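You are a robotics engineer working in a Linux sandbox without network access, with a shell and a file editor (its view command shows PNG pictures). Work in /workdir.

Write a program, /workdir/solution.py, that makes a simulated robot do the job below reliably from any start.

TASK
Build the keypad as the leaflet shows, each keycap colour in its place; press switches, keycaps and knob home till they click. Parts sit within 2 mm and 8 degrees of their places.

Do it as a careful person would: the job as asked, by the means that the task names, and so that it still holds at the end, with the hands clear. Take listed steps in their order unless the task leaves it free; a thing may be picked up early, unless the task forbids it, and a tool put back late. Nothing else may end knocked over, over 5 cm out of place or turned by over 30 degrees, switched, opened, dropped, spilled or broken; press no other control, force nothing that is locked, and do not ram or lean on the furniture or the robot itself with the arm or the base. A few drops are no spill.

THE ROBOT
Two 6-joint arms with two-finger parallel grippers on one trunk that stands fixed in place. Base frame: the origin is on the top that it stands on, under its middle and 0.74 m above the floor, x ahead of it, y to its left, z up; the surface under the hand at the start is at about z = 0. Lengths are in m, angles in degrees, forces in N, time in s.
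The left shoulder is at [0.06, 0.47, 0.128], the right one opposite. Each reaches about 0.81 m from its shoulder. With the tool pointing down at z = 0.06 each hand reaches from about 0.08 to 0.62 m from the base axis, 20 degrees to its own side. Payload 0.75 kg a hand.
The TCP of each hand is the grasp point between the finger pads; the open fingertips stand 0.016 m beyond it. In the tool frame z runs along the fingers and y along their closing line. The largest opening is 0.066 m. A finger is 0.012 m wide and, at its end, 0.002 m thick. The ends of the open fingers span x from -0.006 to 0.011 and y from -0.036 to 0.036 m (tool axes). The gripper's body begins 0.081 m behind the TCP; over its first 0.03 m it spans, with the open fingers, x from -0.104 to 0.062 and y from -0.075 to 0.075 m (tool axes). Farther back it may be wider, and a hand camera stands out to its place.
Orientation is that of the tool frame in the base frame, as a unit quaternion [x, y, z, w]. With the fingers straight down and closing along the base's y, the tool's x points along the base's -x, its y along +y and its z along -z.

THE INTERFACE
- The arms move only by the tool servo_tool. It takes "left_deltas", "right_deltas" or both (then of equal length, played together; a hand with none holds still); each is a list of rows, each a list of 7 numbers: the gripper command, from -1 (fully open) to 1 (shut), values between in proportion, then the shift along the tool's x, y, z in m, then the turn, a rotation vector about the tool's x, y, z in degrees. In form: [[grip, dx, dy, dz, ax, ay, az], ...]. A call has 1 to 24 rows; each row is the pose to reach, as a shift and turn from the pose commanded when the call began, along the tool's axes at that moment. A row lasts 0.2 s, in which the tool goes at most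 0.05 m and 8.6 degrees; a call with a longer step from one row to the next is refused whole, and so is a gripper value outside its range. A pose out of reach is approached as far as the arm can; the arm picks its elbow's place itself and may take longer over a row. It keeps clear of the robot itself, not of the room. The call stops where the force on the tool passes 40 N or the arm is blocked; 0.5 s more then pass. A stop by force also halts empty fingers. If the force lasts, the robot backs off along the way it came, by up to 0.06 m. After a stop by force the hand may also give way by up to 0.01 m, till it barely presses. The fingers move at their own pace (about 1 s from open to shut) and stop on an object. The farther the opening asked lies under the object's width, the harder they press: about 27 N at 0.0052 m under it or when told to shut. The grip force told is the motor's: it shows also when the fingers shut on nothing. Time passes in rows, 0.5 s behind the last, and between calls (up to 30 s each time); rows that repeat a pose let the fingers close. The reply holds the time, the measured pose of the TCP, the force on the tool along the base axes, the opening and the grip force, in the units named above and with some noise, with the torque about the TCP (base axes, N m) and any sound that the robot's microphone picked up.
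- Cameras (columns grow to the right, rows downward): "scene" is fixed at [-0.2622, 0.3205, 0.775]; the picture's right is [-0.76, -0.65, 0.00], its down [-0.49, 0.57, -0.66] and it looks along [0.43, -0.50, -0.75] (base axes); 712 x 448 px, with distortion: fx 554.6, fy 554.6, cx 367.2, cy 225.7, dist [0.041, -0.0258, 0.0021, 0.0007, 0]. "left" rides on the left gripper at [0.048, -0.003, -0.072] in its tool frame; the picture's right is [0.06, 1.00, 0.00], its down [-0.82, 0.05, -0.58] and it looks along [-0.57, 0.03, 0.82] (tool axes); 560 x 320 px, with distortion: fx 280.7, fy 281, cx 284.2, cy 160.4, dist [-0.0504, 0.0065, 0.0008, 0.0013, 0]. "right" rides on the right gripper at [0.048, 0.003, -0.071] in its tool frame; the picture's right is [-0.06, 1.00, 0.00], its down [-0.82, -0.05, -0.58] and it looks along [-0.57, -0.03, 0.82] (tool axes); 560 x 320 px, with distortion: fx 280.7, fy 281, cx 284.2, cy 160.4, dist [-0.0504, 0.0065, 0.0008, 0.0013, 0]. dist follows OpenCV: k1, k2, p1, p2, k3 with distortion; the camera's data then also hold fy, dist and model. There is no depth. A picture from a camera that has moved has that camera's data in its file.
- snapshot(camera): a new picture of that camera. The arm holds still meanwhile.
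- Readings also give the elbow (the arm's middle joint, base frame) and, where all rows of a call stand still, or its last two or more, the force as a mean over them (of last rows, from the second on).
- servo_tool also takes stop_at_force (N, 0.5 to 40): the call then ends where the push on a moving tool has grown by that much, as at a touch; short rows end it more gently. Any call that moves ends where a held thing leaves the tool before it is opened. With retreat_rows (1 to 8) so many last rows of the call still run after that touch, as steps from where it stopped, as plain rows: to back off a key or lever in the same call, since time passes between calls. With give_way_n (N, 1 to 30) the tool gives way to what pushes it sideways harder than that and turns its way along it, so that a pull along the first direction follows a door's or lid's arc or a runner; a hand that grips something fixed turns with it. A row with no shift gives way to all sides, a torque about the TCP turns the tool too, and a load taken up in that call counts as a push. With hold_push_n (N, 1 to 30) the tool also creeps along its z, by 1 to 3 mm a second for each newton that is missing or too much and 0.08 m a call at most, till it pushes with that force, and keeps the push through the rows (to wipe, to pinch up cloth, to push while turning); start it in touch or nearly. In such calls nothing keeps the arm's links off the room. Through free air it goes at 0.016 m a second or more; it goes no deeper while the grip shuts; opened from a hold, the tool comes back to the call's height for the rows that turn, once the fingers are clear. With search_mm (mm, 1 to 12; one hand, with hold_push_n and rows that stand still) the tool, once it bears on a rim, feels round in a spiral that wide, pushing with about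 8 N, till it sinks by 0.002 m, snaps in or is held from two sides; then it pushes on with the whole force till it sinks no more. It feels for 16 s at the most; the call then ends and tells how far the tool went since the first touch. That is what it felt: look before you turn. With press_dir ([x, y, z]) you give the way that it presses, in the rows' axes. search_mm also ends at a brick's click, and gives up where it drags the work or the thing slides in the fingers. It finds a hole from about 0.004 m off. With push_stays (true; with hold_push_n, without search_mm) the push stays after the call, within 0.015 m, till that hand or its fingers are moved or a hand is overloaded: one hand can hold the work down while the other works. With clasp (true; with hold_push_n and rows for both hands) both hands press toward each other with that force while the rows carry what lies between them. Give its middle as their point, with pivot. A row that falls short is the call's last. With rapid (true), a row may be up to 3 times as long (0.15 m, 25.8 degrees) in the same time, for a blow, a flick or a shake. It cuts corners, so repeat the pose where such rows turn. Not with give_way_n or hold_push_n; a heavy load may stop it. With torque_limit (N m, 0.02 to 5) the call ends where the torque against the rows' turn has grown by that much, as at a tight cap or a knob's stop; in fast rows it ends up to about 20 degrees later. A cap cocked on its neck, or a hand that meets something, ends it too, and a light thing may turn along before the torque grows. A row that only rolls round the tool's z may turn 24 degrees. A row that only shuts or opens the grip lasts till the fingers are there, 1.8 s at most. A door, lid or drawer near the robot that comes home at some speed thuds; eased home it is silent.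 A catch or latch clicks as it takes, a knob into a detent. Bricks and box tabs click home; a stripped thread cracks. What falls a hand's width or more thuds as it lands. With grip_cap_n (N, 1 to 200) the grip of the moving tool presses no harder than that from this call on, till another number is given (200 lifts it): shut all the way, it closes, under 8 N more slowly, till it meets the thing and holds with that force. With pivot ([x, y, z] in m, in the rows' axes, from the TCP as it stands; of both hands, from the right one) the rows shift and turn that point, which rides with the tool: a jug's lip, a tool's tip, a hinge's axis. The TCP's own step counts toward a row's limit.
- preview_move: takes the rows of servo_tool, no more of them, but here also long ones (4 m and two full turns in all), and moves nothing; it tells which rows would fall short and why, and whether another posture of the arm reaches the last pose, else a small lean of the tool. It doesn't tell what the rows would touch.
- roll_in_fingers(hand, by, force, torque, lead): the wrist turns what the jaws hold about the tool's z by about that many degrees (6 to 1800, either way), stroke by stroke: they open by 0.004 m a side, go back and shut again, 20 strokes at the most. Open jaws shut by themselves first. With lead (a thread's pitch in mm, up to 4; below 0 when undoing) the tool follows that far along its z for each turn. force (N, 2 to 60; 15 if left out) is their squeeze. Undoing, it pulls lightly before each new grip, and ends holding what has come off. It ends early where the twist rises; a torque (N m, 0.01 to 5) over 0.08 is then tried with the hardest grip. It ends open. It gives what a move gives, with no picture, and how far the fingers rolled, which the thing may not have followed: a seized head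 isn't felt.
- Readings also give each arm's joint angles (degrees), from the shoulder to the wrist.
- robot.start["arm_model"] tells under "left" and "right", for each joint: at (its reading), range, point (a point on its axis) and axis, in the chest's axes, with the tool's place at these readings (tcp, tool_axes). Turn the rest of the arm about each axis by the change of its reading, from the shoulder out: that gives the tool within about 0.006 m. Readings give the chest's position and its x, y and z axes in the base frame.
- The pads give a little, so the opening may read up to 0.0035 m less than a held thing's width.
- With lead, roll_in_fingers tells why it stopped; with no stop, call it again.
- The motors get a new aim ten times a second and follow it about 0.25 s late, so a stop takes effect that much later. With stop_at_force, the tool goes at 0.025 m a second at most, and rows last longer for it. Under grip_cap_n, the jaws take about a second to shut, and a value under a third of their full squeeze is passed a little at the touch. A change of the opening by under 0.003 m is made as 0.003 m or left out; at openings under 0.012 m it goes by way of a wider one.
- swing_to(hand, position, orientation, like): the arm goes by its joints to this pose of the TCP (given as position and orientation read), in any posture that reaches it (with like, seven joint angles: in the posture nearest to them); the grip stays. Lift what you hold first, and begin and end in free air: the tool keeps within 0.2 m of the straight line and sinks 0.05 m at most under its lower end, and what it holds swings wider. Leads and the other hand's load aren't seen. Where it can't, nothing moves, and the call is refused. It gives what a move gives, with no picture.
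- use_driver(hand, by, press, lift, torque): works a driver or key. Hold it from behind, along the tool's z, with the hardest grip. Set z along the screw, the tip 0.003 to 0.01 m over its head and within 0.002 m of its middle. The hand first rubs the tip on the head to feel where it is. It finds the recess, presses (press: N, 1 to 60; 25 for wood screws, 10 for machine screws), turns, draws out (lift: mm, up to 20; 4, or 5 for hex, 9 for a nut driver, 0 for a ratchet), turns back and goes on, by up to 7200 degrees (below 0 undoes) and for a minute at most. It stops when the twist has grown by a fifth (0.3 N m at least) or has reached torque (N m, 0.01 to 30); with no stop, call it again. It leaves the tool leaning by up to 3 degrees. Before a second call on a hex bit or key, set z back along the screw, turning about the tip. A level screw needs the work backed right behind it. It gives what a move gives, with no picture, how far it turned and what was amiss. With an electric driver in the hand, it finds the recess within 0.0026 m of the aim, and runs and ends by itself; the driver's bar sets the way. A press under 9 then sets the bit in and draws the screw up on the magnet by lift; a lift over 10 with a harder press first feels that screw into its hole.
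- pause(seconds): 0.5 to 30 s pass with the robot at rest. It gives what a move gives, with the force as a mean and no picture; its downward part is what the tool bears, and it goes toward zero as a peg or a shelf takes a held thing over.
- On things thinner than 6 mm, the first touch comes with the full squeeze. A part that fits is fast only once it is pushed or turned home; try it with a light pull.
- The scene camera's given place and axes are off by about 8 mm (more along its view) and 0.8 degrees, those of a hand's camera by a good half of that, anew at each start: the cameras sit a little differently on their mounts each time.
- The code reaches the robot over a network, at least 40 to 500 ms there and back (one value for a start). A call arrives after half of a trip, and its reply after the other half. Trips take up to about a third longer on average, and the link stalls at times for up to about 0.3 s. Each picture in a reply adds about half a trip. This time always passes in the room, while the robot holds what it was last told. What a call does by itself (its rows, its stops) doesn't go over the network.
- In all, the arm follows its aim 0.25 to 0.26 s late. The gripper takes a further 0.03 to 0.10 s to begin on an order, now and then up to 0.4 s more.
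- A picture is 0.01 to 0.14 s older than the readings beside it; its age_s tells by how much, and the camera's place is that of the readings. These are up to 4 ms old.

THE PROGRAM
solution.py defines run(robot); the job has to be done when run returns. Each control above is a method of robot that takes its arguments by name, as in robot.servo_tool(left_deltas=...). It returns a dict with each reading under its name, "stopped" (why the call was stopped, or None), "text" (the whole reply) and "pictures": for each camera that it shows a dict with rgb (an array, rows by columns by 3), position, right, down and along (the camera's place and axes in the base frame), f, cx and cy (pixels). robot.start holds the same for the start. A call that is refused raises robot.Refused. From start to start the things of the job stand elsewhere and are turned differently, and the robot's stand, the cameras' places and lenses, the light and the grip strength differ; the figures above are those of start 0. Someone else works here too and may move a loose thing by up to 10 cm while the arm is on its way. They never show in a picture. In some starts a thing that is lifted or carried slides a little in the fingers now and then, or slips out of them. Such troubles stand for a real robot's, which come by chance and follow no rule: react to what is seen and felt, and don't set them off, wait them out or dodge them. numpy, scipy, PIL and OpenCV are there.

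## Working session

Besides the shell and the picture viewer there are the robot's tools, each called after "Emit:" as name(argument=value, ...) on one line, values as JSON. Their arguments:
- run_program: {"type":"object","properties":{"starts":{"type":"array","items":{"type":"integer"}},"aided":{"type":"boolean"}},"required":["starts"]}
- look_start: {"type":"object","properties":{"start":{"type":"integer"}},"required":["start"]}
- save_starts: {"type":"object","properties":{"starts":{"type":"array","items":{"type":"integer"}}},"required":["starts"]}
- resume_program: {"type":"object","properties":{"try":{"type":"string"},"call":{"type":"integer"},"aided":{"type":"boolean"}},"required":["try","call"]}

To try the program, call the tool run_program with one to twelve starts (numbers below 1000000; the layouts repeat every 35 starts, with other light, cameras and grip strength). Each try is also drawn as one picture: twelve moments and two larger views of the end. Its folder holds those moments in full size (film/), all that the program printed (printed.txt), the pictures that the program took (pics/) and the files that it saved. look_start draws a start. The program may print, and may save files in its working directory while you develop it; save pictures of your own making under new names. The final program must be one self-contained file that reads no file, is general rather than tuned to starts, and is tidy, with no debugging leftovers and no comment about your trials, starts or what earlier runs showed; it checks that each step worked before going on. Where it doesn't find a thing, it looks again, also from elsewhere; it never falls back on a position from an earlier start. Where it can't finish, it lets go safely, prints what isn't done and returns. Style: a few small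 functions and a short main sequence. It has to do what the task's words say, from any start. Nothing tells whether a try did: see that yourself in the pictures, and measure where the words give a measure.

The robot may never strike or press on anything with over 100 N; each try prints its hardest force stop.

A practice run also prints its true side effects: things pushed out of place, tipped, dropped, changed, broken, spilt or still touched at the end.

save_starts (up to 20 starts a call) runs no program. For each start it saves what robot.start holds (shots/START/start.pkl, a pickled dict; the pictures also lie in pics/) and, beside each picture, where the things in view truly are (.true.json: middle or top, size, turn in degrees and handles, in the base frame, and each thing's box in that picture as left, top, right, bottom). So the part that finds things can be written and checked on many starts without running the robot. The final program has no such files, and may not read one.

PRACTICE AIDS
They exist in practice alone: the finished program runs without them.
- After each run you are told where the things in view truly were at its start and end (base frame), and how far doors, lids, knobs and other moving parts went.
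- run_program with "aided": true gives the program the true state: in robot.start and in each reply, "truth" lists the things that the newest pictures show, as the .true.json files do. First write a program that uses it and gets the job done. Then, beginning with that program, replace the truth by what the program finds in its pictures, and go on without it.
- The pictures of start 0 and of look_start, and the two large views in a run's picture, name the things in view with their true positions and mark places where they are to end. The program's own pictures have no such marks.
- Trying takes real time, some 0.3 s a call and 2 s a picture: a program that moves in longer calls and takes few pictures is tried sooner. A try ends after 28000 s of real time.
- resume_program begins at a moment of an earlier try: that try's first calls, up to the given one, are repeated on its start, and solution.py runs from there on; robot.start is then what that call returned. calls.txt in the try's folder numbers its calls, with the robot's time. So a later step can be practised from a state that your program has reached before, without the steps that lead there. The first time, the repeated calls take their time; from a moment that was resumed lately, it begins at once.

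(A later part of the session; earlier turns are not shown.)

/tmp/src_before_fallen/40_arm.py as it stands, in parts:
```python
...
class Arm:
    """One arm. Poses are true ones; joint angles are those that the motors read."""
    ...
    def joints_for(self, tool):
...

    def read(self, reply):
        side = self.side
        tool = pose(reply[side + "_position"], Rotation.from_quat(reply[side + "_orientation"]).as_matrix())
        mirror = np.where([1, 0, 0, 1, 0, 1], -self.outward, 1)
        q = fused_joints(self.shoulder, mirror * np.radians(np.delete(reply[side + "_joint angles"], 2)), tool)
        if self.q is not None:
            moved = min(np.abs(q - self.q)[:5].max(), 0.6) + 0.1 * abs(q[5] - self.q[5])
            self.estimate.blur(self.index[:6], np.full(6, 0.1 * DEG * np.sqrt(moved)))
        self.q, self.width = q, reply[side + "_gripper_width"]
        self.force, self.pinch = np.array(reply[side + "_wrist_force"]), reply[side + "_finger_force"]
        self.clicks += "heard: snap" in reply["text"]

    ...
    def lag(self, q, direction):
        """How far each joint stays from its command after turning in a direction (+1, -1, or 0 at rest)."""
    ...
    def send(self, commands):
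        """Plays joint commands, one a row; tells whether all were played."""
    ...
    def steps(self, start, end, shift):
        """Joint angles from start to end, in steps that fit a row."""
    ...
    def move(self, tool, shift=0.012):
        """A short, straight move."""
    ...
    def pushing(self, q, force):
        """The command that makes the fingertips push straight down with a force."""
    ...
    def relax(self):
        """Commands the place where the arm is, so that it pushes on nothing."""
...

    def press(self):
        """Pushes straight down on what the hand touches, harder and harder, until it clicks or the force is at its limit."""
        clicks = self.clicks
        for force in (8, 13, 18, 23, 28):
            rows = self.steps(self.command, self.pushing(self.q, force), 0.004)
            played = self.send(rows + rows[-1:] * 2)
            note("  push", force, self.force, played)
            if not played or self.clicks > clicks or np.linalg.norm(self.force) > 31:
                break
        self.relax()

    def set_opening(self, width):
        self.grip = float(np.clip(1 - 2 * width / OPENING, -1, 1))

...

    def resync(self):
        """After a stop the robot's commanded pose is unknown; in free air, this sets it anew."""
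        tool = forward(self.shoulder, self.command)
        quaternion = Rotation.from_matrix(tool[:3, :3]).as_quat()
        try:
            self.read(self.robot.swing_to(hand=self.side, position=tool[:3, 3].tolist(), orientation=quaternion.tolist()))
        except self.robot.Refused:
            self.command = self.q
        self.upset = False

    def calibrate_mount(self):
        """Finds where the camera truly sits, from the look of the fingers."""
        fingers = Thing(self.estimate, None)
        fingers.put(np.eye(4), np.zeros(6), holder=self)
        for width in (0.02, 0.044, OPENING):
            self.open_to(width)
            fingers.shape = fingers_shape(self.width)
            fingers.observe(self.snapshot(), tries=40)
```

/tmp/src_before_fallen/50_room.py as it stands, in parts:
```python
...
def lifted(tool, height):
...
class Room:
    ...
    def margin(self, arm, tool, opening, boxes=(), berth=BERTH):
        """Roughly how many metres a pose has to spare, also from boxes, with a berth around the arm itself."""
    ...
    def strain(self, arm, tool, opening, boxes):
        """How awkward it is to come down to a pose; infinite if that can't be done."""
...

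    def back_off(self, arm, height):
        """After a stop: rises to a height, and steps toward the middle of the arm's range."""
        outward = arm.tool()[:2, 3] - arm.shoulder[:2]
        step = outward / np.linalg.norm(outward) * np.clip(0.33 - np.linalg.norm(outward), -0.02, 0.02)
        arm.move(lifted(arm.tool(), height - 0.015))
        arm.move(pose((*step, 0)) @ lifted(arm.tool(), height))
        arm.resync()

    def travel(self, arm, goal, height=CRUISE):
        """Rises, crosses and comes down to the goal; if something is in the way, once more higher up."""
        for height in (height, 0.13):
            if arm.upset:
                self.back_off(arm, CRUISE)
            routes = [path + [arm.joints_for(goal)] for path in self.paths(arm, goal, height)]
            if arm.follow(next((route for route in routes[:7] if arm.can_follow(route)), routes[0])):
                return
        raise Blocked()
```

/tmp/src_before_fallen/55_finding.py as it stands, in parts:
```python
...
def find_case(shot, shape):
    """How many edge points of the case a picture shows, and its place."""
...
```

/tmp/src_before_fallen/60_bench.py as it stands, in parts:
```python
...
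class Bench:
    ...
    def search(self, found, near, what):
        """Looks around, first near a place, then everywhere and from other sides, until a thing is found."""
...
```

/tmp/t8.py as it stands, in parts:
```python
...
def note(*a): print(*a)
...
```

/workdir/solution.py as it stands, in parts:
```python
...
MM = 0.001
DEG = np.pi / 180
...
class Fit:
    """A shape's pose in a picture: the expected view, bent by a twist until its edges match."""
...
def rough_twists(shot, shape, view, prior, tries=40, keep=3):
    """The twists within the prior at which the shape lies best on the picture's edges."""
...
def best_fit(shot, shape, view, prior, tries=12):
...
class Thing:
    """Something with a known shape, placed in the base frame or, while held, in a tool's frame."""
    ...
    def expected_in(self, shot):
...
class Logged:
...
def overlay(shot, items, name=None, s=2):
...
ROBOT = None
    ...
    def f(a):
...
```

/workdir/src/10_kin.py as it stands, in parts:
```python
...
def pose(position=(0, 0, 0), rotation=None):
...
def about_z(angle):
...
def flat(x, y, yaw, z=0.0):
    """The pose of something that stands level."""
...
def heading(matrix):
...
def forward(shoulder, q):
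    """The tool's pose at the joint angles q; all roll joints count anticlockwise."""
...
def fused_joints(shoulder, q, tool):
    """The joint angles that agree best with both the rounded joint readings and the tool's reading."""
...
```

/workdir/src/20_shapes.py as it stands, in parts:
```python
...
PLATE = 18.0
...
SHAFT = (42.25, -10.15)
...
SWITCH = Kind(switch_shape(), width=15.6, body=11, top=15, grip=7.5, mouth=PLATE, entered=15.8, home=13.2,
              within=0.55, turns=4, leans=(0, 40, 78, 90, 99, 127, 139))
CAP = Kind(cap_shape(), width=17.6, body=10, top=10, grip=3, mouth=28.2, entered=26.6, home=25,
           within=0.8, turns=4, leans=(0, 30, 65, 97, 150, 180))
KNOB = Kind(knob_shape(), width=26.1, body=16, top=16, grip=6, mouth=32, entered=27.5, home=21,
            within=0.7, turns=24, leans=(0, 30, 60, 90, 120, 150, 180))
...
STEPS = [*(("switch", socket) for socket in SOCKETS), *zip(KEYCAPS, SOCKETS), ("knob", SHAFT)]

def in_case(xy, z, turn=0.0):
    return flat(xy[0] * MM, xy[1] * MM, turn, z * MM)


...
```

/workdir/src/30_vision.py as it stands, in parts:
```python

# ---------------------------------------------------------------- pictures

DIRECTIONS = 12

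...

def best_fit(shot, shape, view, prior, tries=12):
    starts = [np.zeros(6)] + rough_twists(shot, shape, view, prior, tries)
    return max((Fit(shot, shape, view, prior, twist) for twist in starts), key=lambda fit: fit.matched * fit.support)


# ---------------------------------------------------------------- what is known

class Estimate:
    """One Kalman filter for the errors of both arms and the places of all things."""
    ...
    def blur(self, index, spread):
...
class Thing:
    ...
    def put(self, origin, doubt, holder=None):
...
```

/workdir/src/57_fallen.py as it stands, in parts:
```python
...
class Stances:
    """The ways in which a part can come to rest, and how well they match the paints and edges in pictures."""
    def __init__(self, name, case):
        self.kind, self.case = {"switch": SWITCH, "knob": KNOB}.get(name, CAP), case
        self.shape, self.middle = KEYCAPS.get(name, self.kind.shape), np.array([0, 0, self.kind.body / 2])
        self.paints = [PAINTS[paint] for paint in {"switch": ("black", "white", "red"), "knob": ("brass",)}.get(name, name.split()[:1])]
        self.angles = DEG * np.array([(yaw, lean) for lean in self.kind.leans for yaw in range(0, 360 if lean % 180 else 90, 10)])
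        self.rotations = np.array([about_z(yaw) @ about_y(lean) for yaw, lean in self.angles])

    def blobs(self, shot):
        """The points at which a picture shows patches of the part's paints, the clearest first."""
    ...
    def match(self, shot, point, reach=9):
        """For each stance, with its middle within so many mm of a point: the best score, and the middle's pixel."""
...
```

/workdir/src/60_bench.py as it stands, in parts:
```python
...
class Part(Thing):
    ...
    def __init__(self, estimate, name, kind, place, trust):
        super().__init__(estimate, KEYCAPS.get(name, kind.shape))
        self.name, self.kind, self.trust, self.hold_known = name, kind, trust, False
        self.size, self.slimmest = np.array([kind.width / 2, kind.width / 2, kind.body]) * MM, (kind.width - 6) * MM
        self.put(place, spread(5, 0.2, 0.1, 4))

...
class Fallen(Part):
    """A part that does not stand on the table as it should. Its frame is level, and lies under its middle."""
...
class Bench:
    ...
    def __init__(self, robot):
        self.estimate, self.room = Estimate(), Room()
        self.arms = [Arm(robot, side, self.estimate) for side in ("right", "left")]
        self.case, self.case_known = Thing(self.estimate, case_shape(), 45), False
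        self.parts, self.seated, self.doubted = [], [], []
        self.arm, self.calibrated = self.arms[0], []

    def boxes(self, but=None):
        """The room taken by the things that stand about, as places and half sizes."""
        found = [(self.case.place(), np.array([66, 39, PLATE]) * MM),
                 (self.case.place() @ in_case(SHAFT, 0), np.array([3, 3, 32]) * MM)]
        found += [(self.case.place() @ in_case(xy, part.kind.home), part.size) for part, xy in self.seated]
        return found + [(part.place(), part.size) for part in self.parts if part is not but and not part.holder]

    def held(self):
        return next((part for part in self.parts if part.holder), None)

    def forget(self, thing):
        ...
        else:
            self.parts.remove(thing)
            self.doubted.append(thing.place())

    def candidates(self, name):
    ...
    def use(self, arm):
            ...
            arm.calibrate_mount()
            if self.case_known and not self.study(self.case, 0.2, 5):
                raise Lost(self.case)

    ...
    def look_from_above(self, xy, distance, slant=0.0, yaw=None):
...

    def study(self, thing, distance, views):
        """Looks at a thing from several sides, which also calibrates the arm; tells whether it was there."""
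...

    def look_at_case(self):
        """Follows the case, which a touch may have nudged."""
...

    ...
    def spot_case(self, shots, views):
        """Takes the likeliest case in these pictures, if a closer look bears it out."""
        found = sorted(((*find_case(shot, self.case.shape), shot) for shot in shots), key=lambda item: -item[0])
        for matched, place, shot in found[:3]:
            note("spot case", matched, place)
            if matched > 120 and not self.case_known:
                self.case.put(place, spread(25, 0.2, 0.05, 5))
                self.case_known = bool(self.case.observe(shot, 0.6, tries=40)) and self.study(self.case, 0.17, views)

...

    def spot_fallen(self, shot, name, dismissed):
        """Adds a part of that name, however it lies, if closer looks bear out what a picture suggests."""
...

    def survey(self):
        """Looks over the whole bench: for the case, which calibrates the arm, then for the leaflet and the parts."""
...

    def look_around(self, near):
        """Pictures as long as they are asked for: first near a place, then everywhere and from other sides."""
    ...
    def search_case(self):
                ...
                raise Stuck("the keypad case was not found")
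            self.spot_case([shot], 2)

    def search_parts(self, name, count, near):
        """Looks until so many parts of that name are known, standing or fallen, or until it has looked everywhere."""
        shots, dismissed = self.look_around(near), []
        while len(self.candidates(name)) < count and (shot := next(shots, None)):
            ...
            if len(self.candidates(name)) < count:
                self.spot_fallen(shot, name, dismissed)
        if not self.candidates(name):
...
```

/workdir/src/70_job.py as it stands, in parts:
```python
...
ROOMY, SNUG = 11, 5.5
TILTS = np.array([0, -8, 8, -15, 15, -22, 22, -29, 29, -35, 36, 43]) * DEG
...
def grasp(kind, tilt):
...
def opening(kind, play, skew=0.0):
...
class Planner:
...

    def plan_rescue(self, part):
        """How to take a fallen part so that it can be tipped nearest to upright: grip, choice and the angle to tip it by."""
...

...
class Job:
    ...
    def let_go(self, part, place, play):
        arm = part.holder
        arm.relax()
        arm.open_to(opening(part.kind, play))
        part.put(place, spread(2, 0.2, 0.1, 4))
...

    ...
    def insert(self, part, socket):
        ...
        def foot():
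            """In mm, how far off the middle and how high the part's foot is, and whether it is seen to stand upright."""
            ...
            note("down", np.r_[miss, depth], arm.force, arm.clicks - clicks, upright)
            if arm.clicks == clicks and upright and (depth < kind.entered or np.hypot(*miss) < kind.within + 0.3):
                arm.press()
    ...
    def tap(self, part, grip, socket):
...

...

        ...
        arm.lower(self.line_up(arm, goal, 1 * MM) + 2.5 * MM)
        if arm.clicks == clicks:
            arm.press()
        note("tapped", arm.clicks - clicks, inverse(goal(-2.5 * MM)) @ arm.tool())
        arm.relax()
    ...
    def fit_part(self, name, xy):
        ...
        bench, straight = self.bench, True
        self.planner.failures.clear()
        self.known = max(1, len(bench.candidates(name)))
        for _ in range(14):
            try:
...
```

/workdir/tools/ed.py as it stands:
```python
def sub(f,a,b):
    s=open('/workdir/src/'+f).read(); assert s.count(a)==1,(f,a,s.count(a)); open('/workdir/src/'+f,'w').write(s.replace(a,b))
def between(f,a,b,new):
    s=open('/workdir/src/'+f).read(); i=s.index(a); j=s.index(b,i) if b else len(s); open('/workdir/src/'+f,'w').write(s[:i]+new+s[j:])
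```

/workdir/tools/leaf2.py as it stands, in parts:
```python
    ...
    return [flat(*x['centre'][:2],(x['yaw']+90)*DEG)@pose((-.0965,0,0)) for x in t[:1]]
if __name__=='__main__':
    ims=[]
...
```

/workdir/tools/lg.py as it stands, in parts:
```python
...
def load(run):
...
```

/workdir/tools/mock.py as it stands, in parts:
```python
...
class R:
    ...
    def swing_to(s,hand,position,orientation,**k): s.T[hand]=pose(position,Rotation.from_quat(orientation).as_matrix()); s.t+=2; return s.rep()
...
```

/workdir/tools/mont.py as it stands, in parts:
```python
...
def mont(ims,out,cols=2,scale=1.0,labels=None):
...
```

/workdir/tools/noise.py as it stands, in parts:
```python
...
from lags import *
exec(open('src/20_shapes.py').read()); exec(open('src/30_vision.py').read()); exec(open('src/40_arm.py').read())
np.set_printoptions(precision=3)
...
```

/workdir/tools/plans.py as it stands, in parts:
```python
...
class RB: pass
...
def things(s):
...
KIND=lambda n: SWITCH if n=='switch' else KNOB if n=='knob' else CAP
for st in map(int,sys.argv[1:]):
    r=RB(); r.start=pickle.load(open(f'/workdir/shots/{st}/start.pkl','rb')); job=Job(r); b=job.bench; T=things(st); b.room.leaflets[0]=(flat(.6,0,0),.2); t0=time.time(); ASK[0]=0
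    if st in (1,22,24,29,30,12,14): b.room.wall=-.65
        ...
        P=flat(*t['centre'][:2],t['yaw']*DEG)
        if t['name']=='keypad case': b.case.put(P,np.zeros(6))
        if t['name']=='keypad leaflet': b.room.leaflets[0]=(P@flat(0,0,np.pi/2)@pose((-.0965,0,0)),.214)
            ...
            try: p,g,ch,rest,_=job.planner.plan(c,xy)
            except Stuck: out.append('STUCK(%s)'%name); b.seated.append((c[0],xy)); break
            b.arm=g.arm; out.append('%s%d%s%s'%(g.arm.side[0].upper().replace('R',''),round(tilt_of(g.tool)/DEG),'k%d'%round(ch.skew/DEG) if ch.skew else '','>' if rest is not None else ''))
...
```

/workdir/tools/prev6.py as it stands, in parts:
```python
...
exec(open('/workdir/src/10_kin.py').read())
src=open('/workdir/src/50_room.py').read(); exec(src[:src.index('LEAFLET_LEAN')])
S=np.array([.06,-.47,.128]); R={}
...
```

View /workdir/out/m.png

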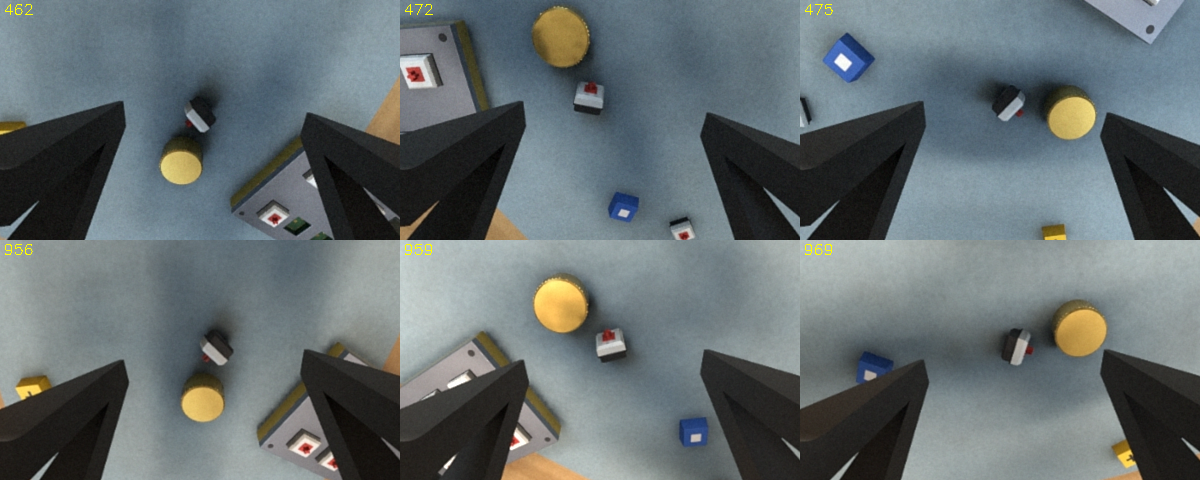

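```bash
cd /workdir && python tools/lg.py 032_start20 4 0.6 all 221-249 349-381; python tools/calls.py 032_start20 349-372 | grep -v previ | cut -c1-150
```

```text
350 servo r 24 516.1 [0.2745, -0.1403, 0.0569] 0.0153 3.5 [0.9, 1.9, 5.3] 
351 servo r 2 517.2 [0.2743, -0.1399, 0.0452] 0.0153 3.7 [1.9, 0.7, 5.1] 
352 snapshot 
353 servo r 5 519.2 [0.275, -0.138, 0.0225] 0.0153 4.2 [1.2, 1.8, 4.5] 
354 servo r 10 521.9 [0.2753, -0.1375, 0.0152] 0.0153 4.2 [-2.0, -2.2, 4.9] 
355 servo r 1 522.8 [0.2752, -0.1378, 0.0155] 0.0153 4.2 [-5.0, -5.9, -3.0] 
356 servo r 1 523.8 [0.2759, -0.1367, 0.0155] 0.0263 0.2 [1.4, 4.1, 1.0] 
357 servo r 5 525.5 [0.2772, -0.1364, 0.0418] 0.0263 0.0 [0.6, -0.6, -8.4] 
359 servo r 11 528.7 [0.2715, -0.1255, 0.1231] 0.0661 0.1 [-3.3, -12.3, -2.2] 
360 snapshot 
361 servo r 1 532.0 [0.2709, -0.1244, 0.1236] 0.0301 0.0 [-2.5, -8.8, -1.7] 
369 servo r 24 539.4 [0.3523, -0.0263, 0.0824] 0.0349 0.1 [-4.5, -5.9, 1.1] 
370 servo r 10 542.1 [0.3846, -0.0053, 0.0614] 0.0349 0.1 [2.4, 3.1, 5.7] 
371 snapshot 
```

View /workdir/out/m.png

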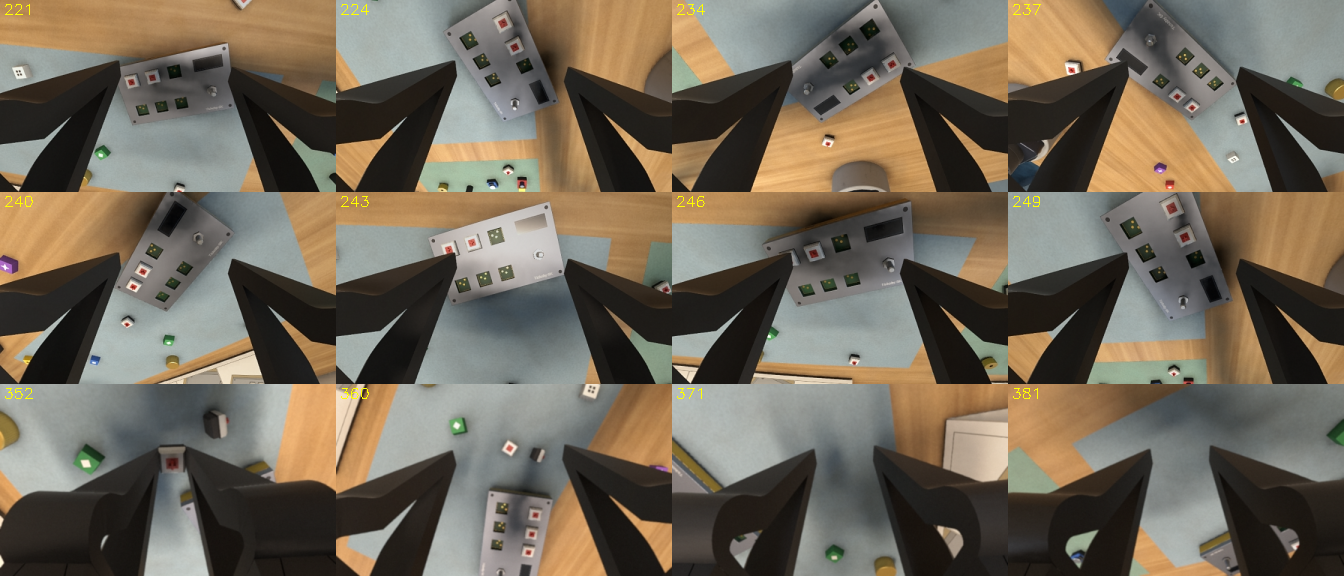

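```bash
cd /workdir && cat tools/rp.py; cat > /tmp/hk.py <<'EOF'
IM=[]
_obs=Thing.observe
def observe(self, shot, support=0.6, tries=12):
    if 210<ROBOT.n<266:
        view, prior, link = self.expected_in(shot); fit = best_fit(shot, self.shape, view, prior, tries)
        print('   OBS',ROBOT.n,'sup %.2f'%fit.support,fit.matched,'maha %.1f'%(fit.twist @ np.linalg.solve(prior, fit.twist)),'tw',fit.twist/np.repeat([MM,DEG],3),'sd',np.sqrt(prior.diagonal())/np.repeat([MM,DEG],3))
        if self.fewest_points>20: IM.append(overlay(shot,[(self.shape,fit.view)],s=2)[0:440,300:900])
    if ROBOT.n>=266:
        from mont import mont; mont(IM[:6],'/workdir/out/m.png',3,.8); raise SystemExit
    return _obs(self,shot,support,tries)
Thing.observe=observe
EOF
python tools/rp.py 032_start20 /tmp/hk.py runs/032_start20/solution.py 2>&1 | grep OBS
```

```text
# replay with hooks: python tools/rp.py RUN hookfile [solution]
import sys,os; sys.path.insert(0,'/workdir/tools')
from replay import *
L=load(sys.argv[1]); os.makedirs('/workdir/out/replay',exist_ok=True); hook=open(sys.argv[2]).read()
sol=sys.argv[3] if len(sys.argv)>3 else '/workdir/solution.py'; src=open(sol).read(); os.chdir('/workdir/out/replay')
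g={'__name__':'sol','End':End}; exec(compile(src,sol,'exec'),g); exec(hook,g)
g['Logged'].dump=lambda s: None
try: g['run'](Replay(L))
except End: print('end of log')
   OBS 213 sup 0.99 123 maha 1.4 tw [0.63 3.1  2.43 0.15 0.34 0.  ] sd [4.79 4.08 5.44 0.52 0.52 0.5 ]
   OBS 215 sup 0.99 123 maha 0.6 tw [-0.14  0.05  0.32  0.01 -0.05 -0.05] sd [0.22 0.15 0.51 0.28 0.31 0.3 ]
   OBS 217 sup 0.98 122 maha 0.4 tw [-0.04  0.04  0.06 -0.01 -0.06 -0.05] sd [0.15 0.13 0.31 0.22 0.25 0.17]
   OBS 221 sup 0.71 273 maha 11.1 tw [  3.65 -28.41  -6.96  -3.02  -1.61  -4.3 ] sd [13.64 15.7  13.5   2.02  2.71  2.79]
   OBS 224 sup 0.76 309 maha 56.6 tw [ 3.12  2.95  3.28  0.98 -1.7   0.53] sd [0.97 0.89 1.05 0.39 0.39 0.21]
   OBS 234 sup 0.88 343 maha 75.4 tw [-0.75  5.58  6.59  1.46 -1.39  0.71] sd [1.25 1.29 1.24 0.47 0.43 0.24]
   OBS 237 sup 0.90 359 maha 70.0 tw [-2.68  4.37  3.11  2.02 -1.06  1.34] sd [1.28 1.41 1.37 0.46 0.41 0.25]
   OBS 240 sup 0.83 330 maha 24.2 tw [ 0.74 -0.28 -1.27  0.8  -1.18  0.94] sd [1.24 1.41 1.62 0.39 0.38 0.25]
   OBS 243 sup 0.72 261 maha 25.0 tw [-0.69 -0.19  6.5   0.08 -0.68  0.38] sd [25.06 25.11  1.67  0.3   0.43  5.02]
   OBS 246 sup 0.93 326 maha 71.2 tw [ 4.42 -2.55  0.11  1.28 -1.03  0.31] sd [1.15 0.71 0.87 0.26 0.28 0.19]
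   OBS 249 sup 0.83 314 maha 35.6 tw [ 5.82 -1.41  0.05  0.77 -1.12  0.22] sd [1.3  0.98 1.01 0.32 0.37 0.2 ]
   OBS 259 sup 0.87 330 maha 4.5 tw [-0.1  -0.    0.63  0.12 -0.46  0.17] sd [25.03 25.1   0.95  0.28  0.29  5.01]
   OBS 262 sup 0.87 317 maha 5.0 tw [ 0.32 -0.32  0.1   0.1  -0.24  0.04] sd [0.25 0.28 0.39 0.25 0.22 0.1 ]
   OBS 265 sup 0.90 334 maha 8.6 tw [-0.36 -0.43  0.74  0.22 -0.12  0.27] sd [0.54 0.65 0.7  0.25 0.25 0.11]
```

```bash
cd /workdir && cat > /tmp/hk.py <<'EOF'
_obs=Thing.observe
def observe(self, shot, support=0.6, tries=12):
    if ROBOT.n==221:
        view, prior, link = self.expected_in(shot)
        for tr,keep in ((40,3),(40,10),(120,6)):
            t0=time.time(); F=[Fit(shot,self.shape,view,prior,t) for t in rough_twists(shot,self.shape,view,prior,tr,keep)]
            print('   OBS',tr,keep,[(round(float(f.support),2),int(f.matched)) for f in F],round(time.time()-t0,2))
        fit = best_fit(shot, self.shape, view, prior, tries)
        for k in range(3):
            fit=Fit(shot,self.shape,view,prior,fit.twist,(6,5,4,3,2,1.5,1.5)); print('   OBS again',fit.support,fit.matched,fit.twist/np.repeat([MM,DEG],3))
        raise SystemExit
    return _obs(self,shot,support,tries)
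Thing.observe=observe
EOF
python tools/rp.py 032_start20 /tmp/hk.py runs/032_start20/solution.py 2>&1 | grep OBS; grep -h " study " runs/0{23,27,30,31,32}_*/printed.txt | awk '{print substr($4,1,3)}' | sort | uniq -c
```

```text
   OBS 40 3 [(0.68, 263), (0.45, 179), (0.71, 273)] 0.26
   OBS 40 10 [(0.68, 263), (0.45, 179), (0.71, 273), (0.42, 167), (0.48, 181), (0.54, 207), (0.44, 171), (0.47, 180), (0.35, 141), (0.33, 126)] 0.27
   OBS 120 6 [(0.68, 263), (0.41, 166), (0.45, 179), (0.71, 273), (0.42, 167), (0.42, 166)] 0.52
   OBS again 0.8707124010554089 330 [  4.63 -26.27  -2.41  -0.44  -3.3   -4.32]
   OBS again 0.8680738786279684 329 [  4.63 -26.27  -2.41  -0.44  -3.29  -4.33]
   OBS again 0.8680738786279684 329 [  4.63 -26.27  -2.41  -0.44  -3.29  -4.33]
      3 0.6
     15 0.7
     50 0.8
     88 0.9
      6 1.0
     35 Non
```

```bash
cd /workdir && python - <<'EOF'
exec(open('tools/ed.py').read())
f='30_vision.py'
between(f,'def best_fit(','\n\n# ------','''def best_fit(shot, shape, view, prior, tries=12):
    """The best of the fits from several beginnings; after a wide search, also of one that may jump to farther edges."""
    def merit(fit):
        return fit.matched * fit.support

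    best = max((Fit(shot, shape, view, prior, twist) for twist in [np.zeros(6), *rough_twists(shot, shape, view, prior, tries)]), key=merit)
    return best if tries < 40 else max(best, Fit(shot, shape, view, prior, best.twist, (6, 5, 4, 3, 2, 1.5, 1.5)), key=merit)
''')
f='40_arm.py'
sub(f,'''        q = fused_joints(self.shoulder, mirror * np.radians(np.delete(reply[side + "_joint angles"], 2)), tool)
        if self.q is not None:
            moved = min(np.abs(q - self.q)[:5].max(), 0.6) + 0.1 * abs(q[5] - self.q[5])
            self.estimate.blur(self.index[:6], np.full(6, 0.1 * DEG * np.sqrt(moved)))
''','''        self.posture = list(reply[side + "_joint angles"])
        q = fused_joints(self.shoulder, mirror * np.radians(np.delete(self.posture, 2)), tool)
        if self.q is not None:
            self.drift(min(np.abs(q - self.q)[:5].max(), 0.6) + 0.1 * abs(q[5] - self.q[5]))
''')
sub(f,'''    def read(self, reply):''','''    def drift(self, angle):
        """The errors change a little whenever the joints turn."""
        self.estimate.blur(self.index[:6], np.full(6, 0.1 * DEG * np.sqrt(angle)))

    def read(self, reply):''')
between(f,'    def press(self):','    def set_opening','''    def press(self, way):
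        """Pushes straight down, harder and harder, until it clicks, the force is at its limit, or the hand has gone well over the way."""
        clicks, lowest = self.clicks, self.tool()[2, 3] - way - 2 * MM
        for force in (8, 13, 18, 23, 28):
            rows = self.steps(self.command, self.pushing(self.q, force), 0.004)
            played = self.send(rows + rows[-1:] * 2)
            note("  push", force, self.force, played)
            if not played or self.clicks > clicks or np.linalg.norm(self.force) > 31 or self.tool()[2, 3] < lowest:
                break
        self.relax()

''')
between(f,'    def resync(self):','    def calibrate_mount','''    def swing(self, tool):
        """Goes to a pose in free air. Unlike rows, this works when a stop has left the commanded pose unknown."""
        command = self.joints_for(tool) - self.lag(self.q, 0)
        goal = forward(self.shoulder, command)
        try:
            self.read(self.robot.swing_to(hand=self.side, position=goal[:3, 3].tolist(), like=self.posture,
                                          orientation=Rotation.from_matrix(goal[:3, :3]).as_quat().tolist()))
        except self.robot.Refused:
            return False
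        self.command, self.upset = command, False
        return True

''')
f='50_room.py'
between(f,'    def back_off(','    def travel(','''    def back_off(self, arm, height):
        """After a stop: rises to a height, and steps to where there is more room."""
        arm.move(lifted(arm.tool(), height - 0.015))
        tools = [pose(about_z(way) @ (0.02, 0, 0)) @ lifted(arm.tool(), height) for way in np.arange(8) * np.pi / 4]
        for tool in sorted(tools, key=lambda tool: -self.margin(arm, tool, arm.width)):
            if arm.swing(tool):
                return

''')
f='60_bench.py'
between(f,'    def study(','    def look_at_case','''    def study_case(self, distance, views):
        """Looks at the case from several sides, which calibrates the arm; tells whether it was there.

        As a wrong first match would spoil all others, each picture has a chance to come first.
        """
        shots = [self.look_from_above(self.case.place()[:2, 3], distance, 24 * DEG, heading(self.arm.tool()) + np.pi + 1.3 * (view > 0))
                 for view in range(views)]
        estimate = self.estimate
        outcomes = [(views / 2, estimate.mean, estimate.covariance)]
        for first in range(views):
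            seen, estimate.mean, estimate.covariance = 0, *map(np.copy, outcomes[0][1:])
            for shot in shots[first:] + shots[:first]:
                self.arm.drift(0.6)
                fit = self.case.observe(shot, 0.6, tries=40)
                note("study", fit and fit.support, fit and fit.matched, self.estimate.mean[self.arm.index[:9]] / DEG)
                seen += fit is not None
            outcomes.append((seen, estimate.mean, estimate.covariance))
            if seen == views:
                break
        seen, estimate.mean, estimate.covariance = max(outcomes, key=lambda outcome: outcome[0])
        return seen > views / 2

''')
sub(f,'not self.study(self.case, 0.2, 5):','not self.study_case(0.2, 5):')
sub(f,'''        found = sorted(((*find_case(shot, self.case.shape), shot) for shot in shots), key=lambda item: -item[0])
        for matched, place, shot in found[:3]:
''','''        for matched, place in sorted((find_case(shot, self.case.shape) for shot in shots), key=lambda found: -found[0])[:3]:
''')
sub(f,'self.case_known = bool(self.case.observe(shot, 0.6, tries=40)) and self.study(self.case, 0.17, views)','self.case_known = self.study_case(0.17, views)')
sub(f,'self.spot_case([shot], 2)','self.spot_case([shot], 3)')
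between(f,'    def spot_fallen(','    def survey(','''    def spot_fallen(self, shot, name):
        """Adds a part of that name, however it lies, if closer looks bear out what a picture suggests; a place gets two chances."""
        def near(point, others, reach):
            return sum(np.linalg.norm(point[:2] - other[:2, 3]) < reach for other in others)

        stances, known = Stances(name, self.case.place()), [place for place, _ in self.boxes()[2:]]
        points = [point for point in stances.blobs(shot) if not near(point, known, 0.011) and near(point, self.dismissed, 0.011) < 2]
        hints = sorted(((stances.match(shot, point)[:, 0].max(), point) for point in points[:8]), key=lambda hint: -hint[0])
        note("hints", [(round(hint, 2), point * 1000) for hint, point in hints[:4]])
        for point in [point for hint, point in hints[:2] if hint > 0.9]:
            yaws = heading(self.arm.tool()) + np.array([3, 5, 1]) * np.pi / 3
            score, place, lean = stances.best([self.look_from_above(point[:2], 0.15, 24 * DEG, yaw) for yaw in yaws], point)
            note("stance", name, score, place, lean / DEG)
            if score > (0.7 if near(point, self.dismissed, 0.011) else 1.2) and not near(place[:2, 3], known, 0.009 if lean else 0.017):
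                self.parts.append(Fallen(self.estimate, name, stances.kind, place, lean))
                return
            self.dismissed += [pose(point)] * (1 + (score < 0.4))

''')
sub(f,'shots, dismissed = self.look_around(near), []','shots = self.look_around(near)')
sub(f,'self.spot_fallen(shot, name, dismissed)','self.spot_fallen(shot, name)')
sub(f,'self.parts, self.seated, self.doubted = [], [], []','self.parts, self.seated, self.doubted, self.dismissed = [], [], [], []')
sub(f,'''            self.parts.remove(thing)
            self.doubted.append(thing.place())
''','''            self.parts.remove(thing)
            (self.dismissed if isinstance(thing, Fallen) else self.doubted).append(thing.place())
''')
f='70_job.py'
sub(f,'''        self.planner.failures.clear()
''','''        self.planner.failures.clear()
        bench.dismissed.clear()
''')
between(f,'''            if arm.clicks == clicks and upright and (depth''','            arm.relax()\n            aim','''            entered = upright and depth < kind.entered and np.hypot(*miss) < 1.5
            if arm.clicks == clicks and (entered or upright and np.hypot(*miss) < kind.within + 0.3):
                arm.press((depth - kind.home) * MM)
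                miss, depth, upright = foot()
                note("pressed", arm.clicks - clicks, np.r_[miss, depth], upright)
            if arm.clicks > clicks or entered or upright and (depth < kind.entered + 0.2 or kind is CAP and np.hypot(*miss) < 0.6):
                return True
''')
sub(f,'''        if arm.clicks == clicks:
            arm.press()
''','''        if arm.clicks == clicks:
            arm.press(3 * MM)
''')
EOF
grep -n "resync\|\.study(" src/*; tools/build.sh; grep -h " down " runs/0{27,30,32}_*/printed.txt | python -c "
import sys,re,numpy as np
for l in sys.stdin:
    v=np.array(re.search(r'\[(.*?)\]',l)[1].split(),float)
    if np.hypot(*v[:2])>1.2 and (v[2]<15.8 or 20<v[2]<27.5): print(l.strip())
"
```

```text
1764 solution.py
209  349.4 down [ 0.32 -6.77 23.42] [ 0.8 -0.1  6.4] 0 True
226  366.2 down [ 0.53 -5.57 22.35] [-1.1  0.7  2.7] 0 True
467  768.7 down [-1.84  0.4  25.64] [2.3 2.  2.1] 0 True
```

```bash
cd /workdir && python - <<'EOF'
exec(open('tools/ed.py').read())
sub('70_job.py','np.hypot(*miss) < 1.5\n','np.hypot(*miss) < 2.5\n'); sub('70_job.py','arm.press(3 * MM)','arm.press(way=0.01)')
s=open('tools/plans.py').read().replace("except Stuck:","except (Stuck,Lost):"); open('tools/plans.py','w').write(s)
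EOF
(python tools/plans.py $(seq 0 17) > /tmp/p1.txt 2>&1 &) ; python tools/plans.py $(seq 18 34) > /tmp/p2.txt 2>&1; sleep 5; cat /tmp/p1.txt /tmp/p2.txt
```

```text
0 L0 L-8 L-8 0> L-15 -35 -29 -29 43> L0 -22> L-15 L-22 0> L-15 L-15 -29 3s 9
1 0 0 -8 -22 -22 -35 0 -15 0 0 -8 0 0 2s 5
2 0 0 0 0 -8 L-29 0 0 0 0 0 0 0 2s 0
3 0 0 0 L0 L0 -29 0 0 0 -8 0 -15 -22 2s 13
4 0 0 0 -8 -8 L-15 0 0 0 0 0 0 0 2s 0
5 0 0 0 -8 -8 -29 -22 0 0 0 0 0 0 2s 2
6 -8 -8 -8 L-8 -15 -15 -8 -8 0 -22 -29 -22 -8 2s 4
7 0 0 0 0 L0 -15 -29k-34> 0 0 0 0 0 ? -15 2s 5
8 0 0 0 0 0 0 0 0 0 -29k34> 0 0 -22 0 3s 5
9 -8 0 0 0 -22 L-29> 0 -8 0 0 0 0 0 0 2s 3
10 0 0 0 0 -8 -15 0 0 0 0 0 0 -8 3s 0
11 0 0 0 L0 L0 L0 -8 0 -8 0 0 0 0 2s 9
12 0 0 0 -15 -22 -35 0 0 0 0 0 0 0 2s 0
13 0 0 0 -8 -22 -35 0 0 0 -8 0 0 0 2s 43
14 0 0 0 L-8 L-22 -29 0 0 0 0 0 -22 0 2s 0
15 0 0 0 0 -8 -35 0 0 0 0 0 0 -15 2s 0
16 0 0 0 0 -8 -15 0 0 0 0 0 0 0 2s 6
17 0 0 0 -8 0 L8 L-22 -8 0 0 -22 L0 0 2s 6
18 0 0 0 -15 L-8 L-8 0 -15 -8 0 0 0 0 2s 1
19 0 0 0 0 -8 -22 0 0 0 0 0 0 0 2s 0
20 0 0 0 0 L0 L-22 -29 0 0 0 0 -15 0 2s 4
21 -8 0 -8 L-15 L-22 ? -8 0 0 -8 -8 0 0 2s 7
22 0 L0 L-8 L-22 -15 ? 0 0 -8 0 -15k25> -8 -15 -22 2s 15
23 -8 0 0 -8 -8 -15 -8 0 -22 -15 0 0 0 2s 9
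24 0 0 0 0 -8 -15 0 0 0 0 0 0 0 2s 4
25 -35 -29 -22 -35 -29 -22 -35 -29 -22 -35 -35 -22 -8 2s 3
26 0 0 0 0 0 L-35 0 -8 0 0 0 0 -8 2s 11
27 0 0 0 0 -8 -8 0 0 0 0 0 -8 0 2s 6
28 0 0 -8 0 0 L0 0 L0 -8 0 0 -8 L-8 2s 0
29 -15 -15 -22 -22 -29 L-15> -29 -15 STUCK(yellow keycap) STUCK(green keycap) -22 STUCK(white keycap) STUCK(purple keycap) -29 2s 53
30 0 0 0 0 -22 -29 0 0 0 0 0 0 0 2s 67
31 0 0 -8 L-8 L-8 L-22 0 0 0 0 0 0 0 2s 0
32 -8 -8 -8 -15 -22 -22 -8 -22 L-15 -15 0> L-22 0> L-29 -22 2s 0
33 -15 -8 0 -8 -8 22 -15 -8 0 -8 0 0 0 2s 6
34 0 0 0 0 0 0 0 0 0 0 0 0 0 3s 0
```

Emit:
look_start(start=29)

```text
time_s: 0.0
left_position: [0.2903, 0.0001, 0.2141]
left_orientation: [0.0, 1.0, 0.007, -0.003]
left_wrist_force: [-0.6, 1.1, -0.2]
left_torque: [0.0, 0.04, -0.01]
left_gripper_width: 0.066
left_finger_force: 0.1
left_joint angles: [63.9, 41.7, 0.0, 28.5, 0.0, 110.7, 63.8]
left_elbow: [0.167, 0.251, 0.3118]
right_position: [0.3443, -0.4078, 0.3307]
right_orientation: [-0.001, 1.0, -0.002, -0.004]
right_wrist_force: [-0.2, -0.1, 0.9]
right_torque: [0.01, 0.03, -0.03]
right_gripper_width: 0.066
right_finger_force: 0.1
right_joint angles: [12.4, -9.7, 0.0, 80.9, -0.1, 109.2, 12.3]
right_elbow: [0.0679, -0.4677, 0.434]
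chest position: [0.0, -0.0001, 0.1281]
chest axes: [[1.0, 0.0004, 0.0], [-0.0004, 1.0, 0.0], [0.0, 0.0, 1.0]]
pictures: runs/033_start29/pics/000_scene.png, runs/033_start29/pics/000_right.png, runs/033_start29/pics/000_left.png
```

View /workdir/runs/033_start29/pics/000_scene.png

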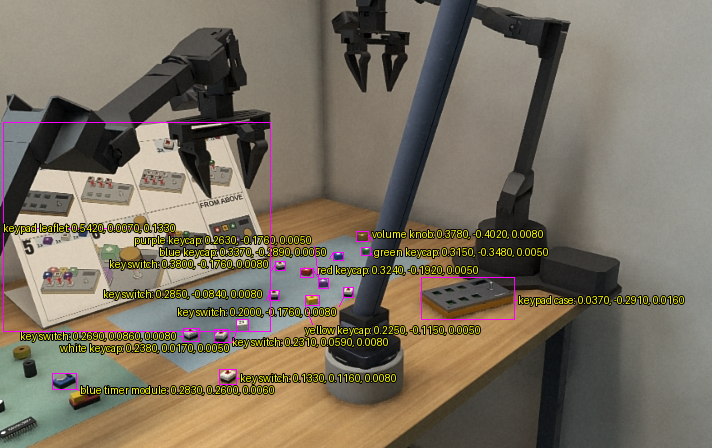

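```bash
cd /workdir && python tools/sum.py 027_start29 028 029; cat > /tmp/d29.py <<'EOF'
import sys; sys.argv=['x']; exec(open('/workdir/tools/plans.py').read())
st=29
r=RB(); r.start=pickle.load(open(f'/workdir/shots/{st}/start.pkl','rb')); job=Job(r); b=job.bench; T=things(st); b.room.leaflets[0]=(flat(.6,0,0),.2); b.room.wall=-.65
for t in T:
    P=flat(*t['centre'][:2],t['yaw']*DEG); print(t['name'],t['centre'],t['yaw'])
    if t['name']=='keypad case': C=P
Arm.can_reach=lambda *a: False
def spare(case):
    b.case.put(case,np.zeros(6)); b.seated=[]; out=[]
    for name,xy in STEPS:
        kind=KIND(name); place=case@in_case(xy,min(kind.home+3,kind.entered)); boxes=b.boxes(); best=-1
        for tilt in TILTS:
            for turn in np.arange(4)*np.pi/2:
                tool=place@flat(0,0,turn)@grasp(kind,tilt); op=opening(kind,SNUG)
                if b.room.strain(b.arms[0],tool,op,boxes)<np.inf:
                    best=max(best,max([k for k in np.arange(0,.06,.004) if b.room.margin(b.arms[0],tool,op,berth=k)>0],default=0))
        out.append(round(best*1000)); b.seated.append((Part(b.estimate,name,kind,np.eye(4),3),xy))
    return out
print(spare(C))
for dx,dy,a in ((.04,0,0),(0,.04,0),(.03,.03,0),(0,0,20),(0,0,-20),(.03,.03,20),(.03,.03,-20),(.02,.02,0)):
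    print(dx,dy,a,spare(pose((dx,dy,0))@C@flat(0,0,a*DEG)))
EOF
python /tmp/d29.py
```

```text
028_start29  go [0, 0, 0.01] 2 1.4 [0.2635, 0.0853, 0.0509] None []  pre [0, -0.06, 0] every row is in reach  go [0, -0.06, 0] 12 3.5 [0.2638, 0.0293, 0.0578] None []  pre [0, 0, 0] every row is in reach  go [0, 0, 0] 2 1.5 [0.2637, 0.0289, 0.0579] None []  go [0, 0.01, 0] 1 1.0 [0.2663, 0.036, 0.067] None []  go [0, 0, 0] 2 1.2 [0.2666, 0.0365, 0.0675] None []  go [0, 0.02, 0] 4 1.7 [0.2663, 0.0573, 0.0766] None []  go [0, -0.06, 0] 2 1.2 [0.2633, 0.0002, 0.0594] None []  pre [0, 0, 0] every row is in reach  go [0, 0, 0] 2 1.5 [0.2625, -0.0018, 0.059] None []  go [0, 0.01, 0] 2 1.2 [0.265, 0.0061, 0.0678] None []  go [0, 0.04, 0] 1 1.0 [0.2659, 0.0461, 0.0755] None []  go [0, 0, 0] 2 1.3 [0.2655, 0.048, 0.0758] None [] 
029_start29  go [0, 0, 0.01] 2 1.2 [0.0686, -0.2862, 0.0713] None []  pre [0, -0.06, 0] every row is in reach  go [0, -0.06, 0] 12 3.5 [0.0693, -0.3435, 0.0725] None []  pre [0, 0, 0] every row is in reach  go [0, 0, 0] 2 1.6 [0.0693, -0.344, 0.0724] None []  go [0, 0.01, 0] 1 1.1 [0.0689, -0.3431, 0.0727] stopped in row 1 (right hand): the arm was blocked (upper arm on something outside); the commanded pos  go [0, 0, 0] 2 1.2 [0.0692, -0.3435, 0.0725] None []  go [0, 0.02, 0] 4 1.7 [0.0674, -0.3264, 0.0726] None []  go [0, -0.06, 0] 2 1.0 [0.069, -0.3403, 0.0726] None ["arm can: row 1 (row 1: the arm would meet the robot's body; short by 0.011 m and 0.0 degrees)"]  pre [0, 0, 0] every row is in reach  go [0, 0, 0] 2 1.5 [0.0688, -0.3408, 0.0727] None []  go [0, 0.01, 0] 2 1.2 [0.067, -0.3347, 0.0718] None []  go [0, 0.04, 0] 1 1.0 [0.0677, -0.2959, 0.0709] None []  go [0, 0, 0] 2 1.2 [0.0678, -0.2944, 0.0705] None [] 
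keypad case [0.037, -0.291, 0.016] -110.0
key switch [0.269, 0.086, 0.008] -176.0
red keycap [0.324, -0.192, 0.005] -68.0
key switch [0.2, -0.176, 0.008] -59.0
yellow keycap [0.225, -0.115, 0.005] -23.0
key switch [0.285, -0.084, 0.008] -44.0
green keycap [0.315, -0.348, 0.005] -40.0
key switch [0.231, 0.059, 0.008] 123.0
blue keycap [0.337, -0.289, 0.005] 62.0
key switch [0.133, 0.116, 0.008] 13.0
white keycap [0.238, 0.017, 0.005] 54.0
key switch [0.38, -0.176, 0.008] -19.0
purple keycap [0.263, -0.176, 0.005] 139.0
volume knob [0.378, -0.402, 0.008] -132.0
keypad leaflet [0.542, 0.007, 0.133] -92.0
blue timer module [0.283, 0.26, 0.006] -82.0
[52, 28, 20, 56, 28, 12, 52, -1000, -1000, 56, -1000, -1000, -1000]
0.04 0 0 [56, 56, 56, 56, 40, 24, 56, 56, 56, 56, -1000, -1000, -1000]
0 0.04 0 [56, 56, 40, 56, 56, 44, 56, -1000, -1000, 56, -1000, -1000, 20]
0.03 0.03 0 [56, 56, 40, 56, 56, 40, 56, -1000, -1000, 56, -1000, -1000, 20]
0 0 20 [56, 52, 32, 56, 44, 20, 56, -1000, -1000, 56, -1000, -1000, -1000]
0 0 -20 [56, 56, 44, 52, 28, -1000, 56, 56, 48, 52, -1000, -1000, -1000]
0.03 0.03 20 [56, 56, 56, 56, 56, 56, 56, -1000, -1000, 56, -1000, -1000, 28]
0.03 0.03 -20 [56, 56, 56, 56, 56, 44, 56, 56, 56, 56, 56, -1000, 4]
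0.02 0.02 0 [56, 52, 28, 56, 56, 32, 56, -1000, -1000, 56, -1000, -1000, 8]
```

```bash
cd /workdir && python - <<'EOF'
exec(open('tools/ed.py').read())
sub('20_shapes.py','''

def in_case(''','''

def kind_of(name):
    return {"switch": SWITCH, "knob": KNOB}.get(name, CAP)


def half_size(kind):
    return np.array([kind.width / 2, kind.width / 2, kind.body]) * MM


def in_case(''')
sub('57_fallen.py','self.kind, self.case = {"switch": SWITCH, "knob": KNOB}.get(name, CAP), case','self.kind, self.case = kind_of(name), case')
f='60_bench.py'
sub(f,'self.size, self.slimmest = np.array([kind.width / 2, kind.width / 2, kind.body]) * MM, (kind.width - 6) * MM','self.size, self.slimmest = half_size(kind), (kind.width - 6) * MM')
between(f,'    def boxes(','    def held(','''    def boxes(self, but=None, case=None):
        """The room taken by the case, its shaft and the parts, as places and half sizes; the case may be thought elsewhere."""
        case = self.case.place() if case is None else case
        found = [(case, np.array([66, 39, PLATE]) * MM), (case @ in_case(SHAFT, 0), np.array([3, 3, 32]) * MM)]
        found += [(case @ in_case(xy, part.kind.home), part.size) for part, xy in self.seated if part is not but]
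        return found + [(part.place(), part.size) for part in self.parts if part is not but and not part.holder]

''')
f='70_job.py'
sub(f,'''    def plan_rescue(self''','''    def worst_seat(self, case, limit=np.inf):
        """The strain at the most awkward socket that is left, with the case at this place; it stops counting at a limit."""
        boxes, worst = self.bench.boxes(case=case)[:2 + len(self.bench.seated)], 0
        for name, xy in STEPS[len(self.bench.seated):]:
            kind = kind_of(name)
            worst = max(worst, min(
                self.room.strain(arm, case @ in_case(xy, kind.entered, turn) @ grasp(kind, tilt), opening(kind, SNUG), boxes) + tilt ** 2
                for arm, tilt, turn in product(self.bench.arms, TILTS, np.arange(kind.turns) * 2 * np.pi / kind.turns)))
            boxes.append((case @ in_case(xy, kind.home), half_size(kind)))
            if worst > limit:
                break
        return worst

    def plan_rescue(self''')
EOF
cat > /tmp/d29.py <<'EOF'
import sys; sys.argv=['x']; exec(open('/workdir/tools/plans.py').read())
def setup(st):
    r=RB(); r.start=pickle.load(open(f'/workdir/shots/{st}/start.pkl','rb')); job=Job(r); b=job.bench; T=things(st); b.room.leaflets[0]=(flat(.6,0,0),.2)
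    if st in (1,22,24,29,30,12,14): b.room.wall=-.65
    for t in T:
        P=flat(*t['centre'][:2],t['yaw']*DEG)
        if t['name']=='keypad case': b.case.put(P,np.zeros(6))
        if t['name']=='keypad leaflet': b.room.leaflets[0]=(P@flat(0,0,np.pi/2)@pose((-.0965,0,0)),.214)
        for name,_ in STEPS[5:]:
            if name in t['name']: b.parts.append(Part(b.estimate,name,KIND(name),P,3))
    return job,b
if __name__=='__main__':
  for st in range(35):
    job,b=setup(st); t0=time.time(); C=b.case.place(); print('%d(%.2f,%.2f):%.2f'%(st,*C[:2,3],job.planner.worst_seat(C)),end='  ')
  print(time.time()-t0)
  job,b=setup(29); C=b.case.place()
  for a in (-27,-18,0,18,27):
    print(a,*['%.2f'%job.planner.worst_seat(pose((r*np.cos(w*DEG),r*np.sin(w*DEG),0))@C@flat(0,0,a*DEG),3) for r in (.043,.07,.1) for w in (-22,0,22,45,67)])
EOF
python /tmp/d29.py
```

```text
0(0.20,0.18):0.16  1(0.20,-0.24):0.14  2(0.28,-0.11):0.12  3(0.29,-0.03):0.16  4(0.24,-0.14):0.14  5(0.25,-0.17):0.12  6(0.37,0.04):0.44  7(0.23,-0.03):0.13  8(0.27,-0.12):0.14  9(0.17,-0.24):0.23  10(0.28,-0.12):0.13  11(0.34,-0.03):0.22  12(0.40,-0.31):0.16  13(0.21,-0.33):0.33  14(0.20,-0.09):0.11  15(0.39,-0.21):0.14  16(0.37,-0.15):0.16  17(0.25,-0.08):0.14  18(0.30,-0.06):0.13  19(0.29,-0.12):0.12  20(0.22,-0.04):0.13  21(0.31,0.01):0.13  22(0.16,0.01):0.35  23(0.15,-0.26):0.52  24(0.29,-0.07):0.14  25(0.07,-0.16):1.05  26(0.31,-0.19):0.14  27(0.32,-0.20):0.14  28(0.18,0.04):0.30  29(0.04,-0.29):inf  30(0.17,-0.32):0.22  31(0.28,-0.11):0.10  32(0.13,-0.01):0.83  33(0.14,-0.23):0.47  34(0.33,-0.23):0.13  0.7357892990112305
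-27 0.55 0.55 0.69 0.87 inf 0.42 0.39 0.43 0.69 1.21 0.26 0.12 0.26 0.54 1.21
-18 0.82 0.82 1.16 inf inf 0.52 0.36 0.51 1.16 inf 0.35 0.11 0.25 0.65 inf
0 inf inf inf inf inf inf inf inf inf inf 0.41 0.10 0.39 inf inf
18 inf inf inf inf inf inf inf inf inf inf 0.39 0.16 0.36 inf inf
27 inf inf inf inf inf inf inf inf inf inf 0.32 0.25 0.41 inf inf
```

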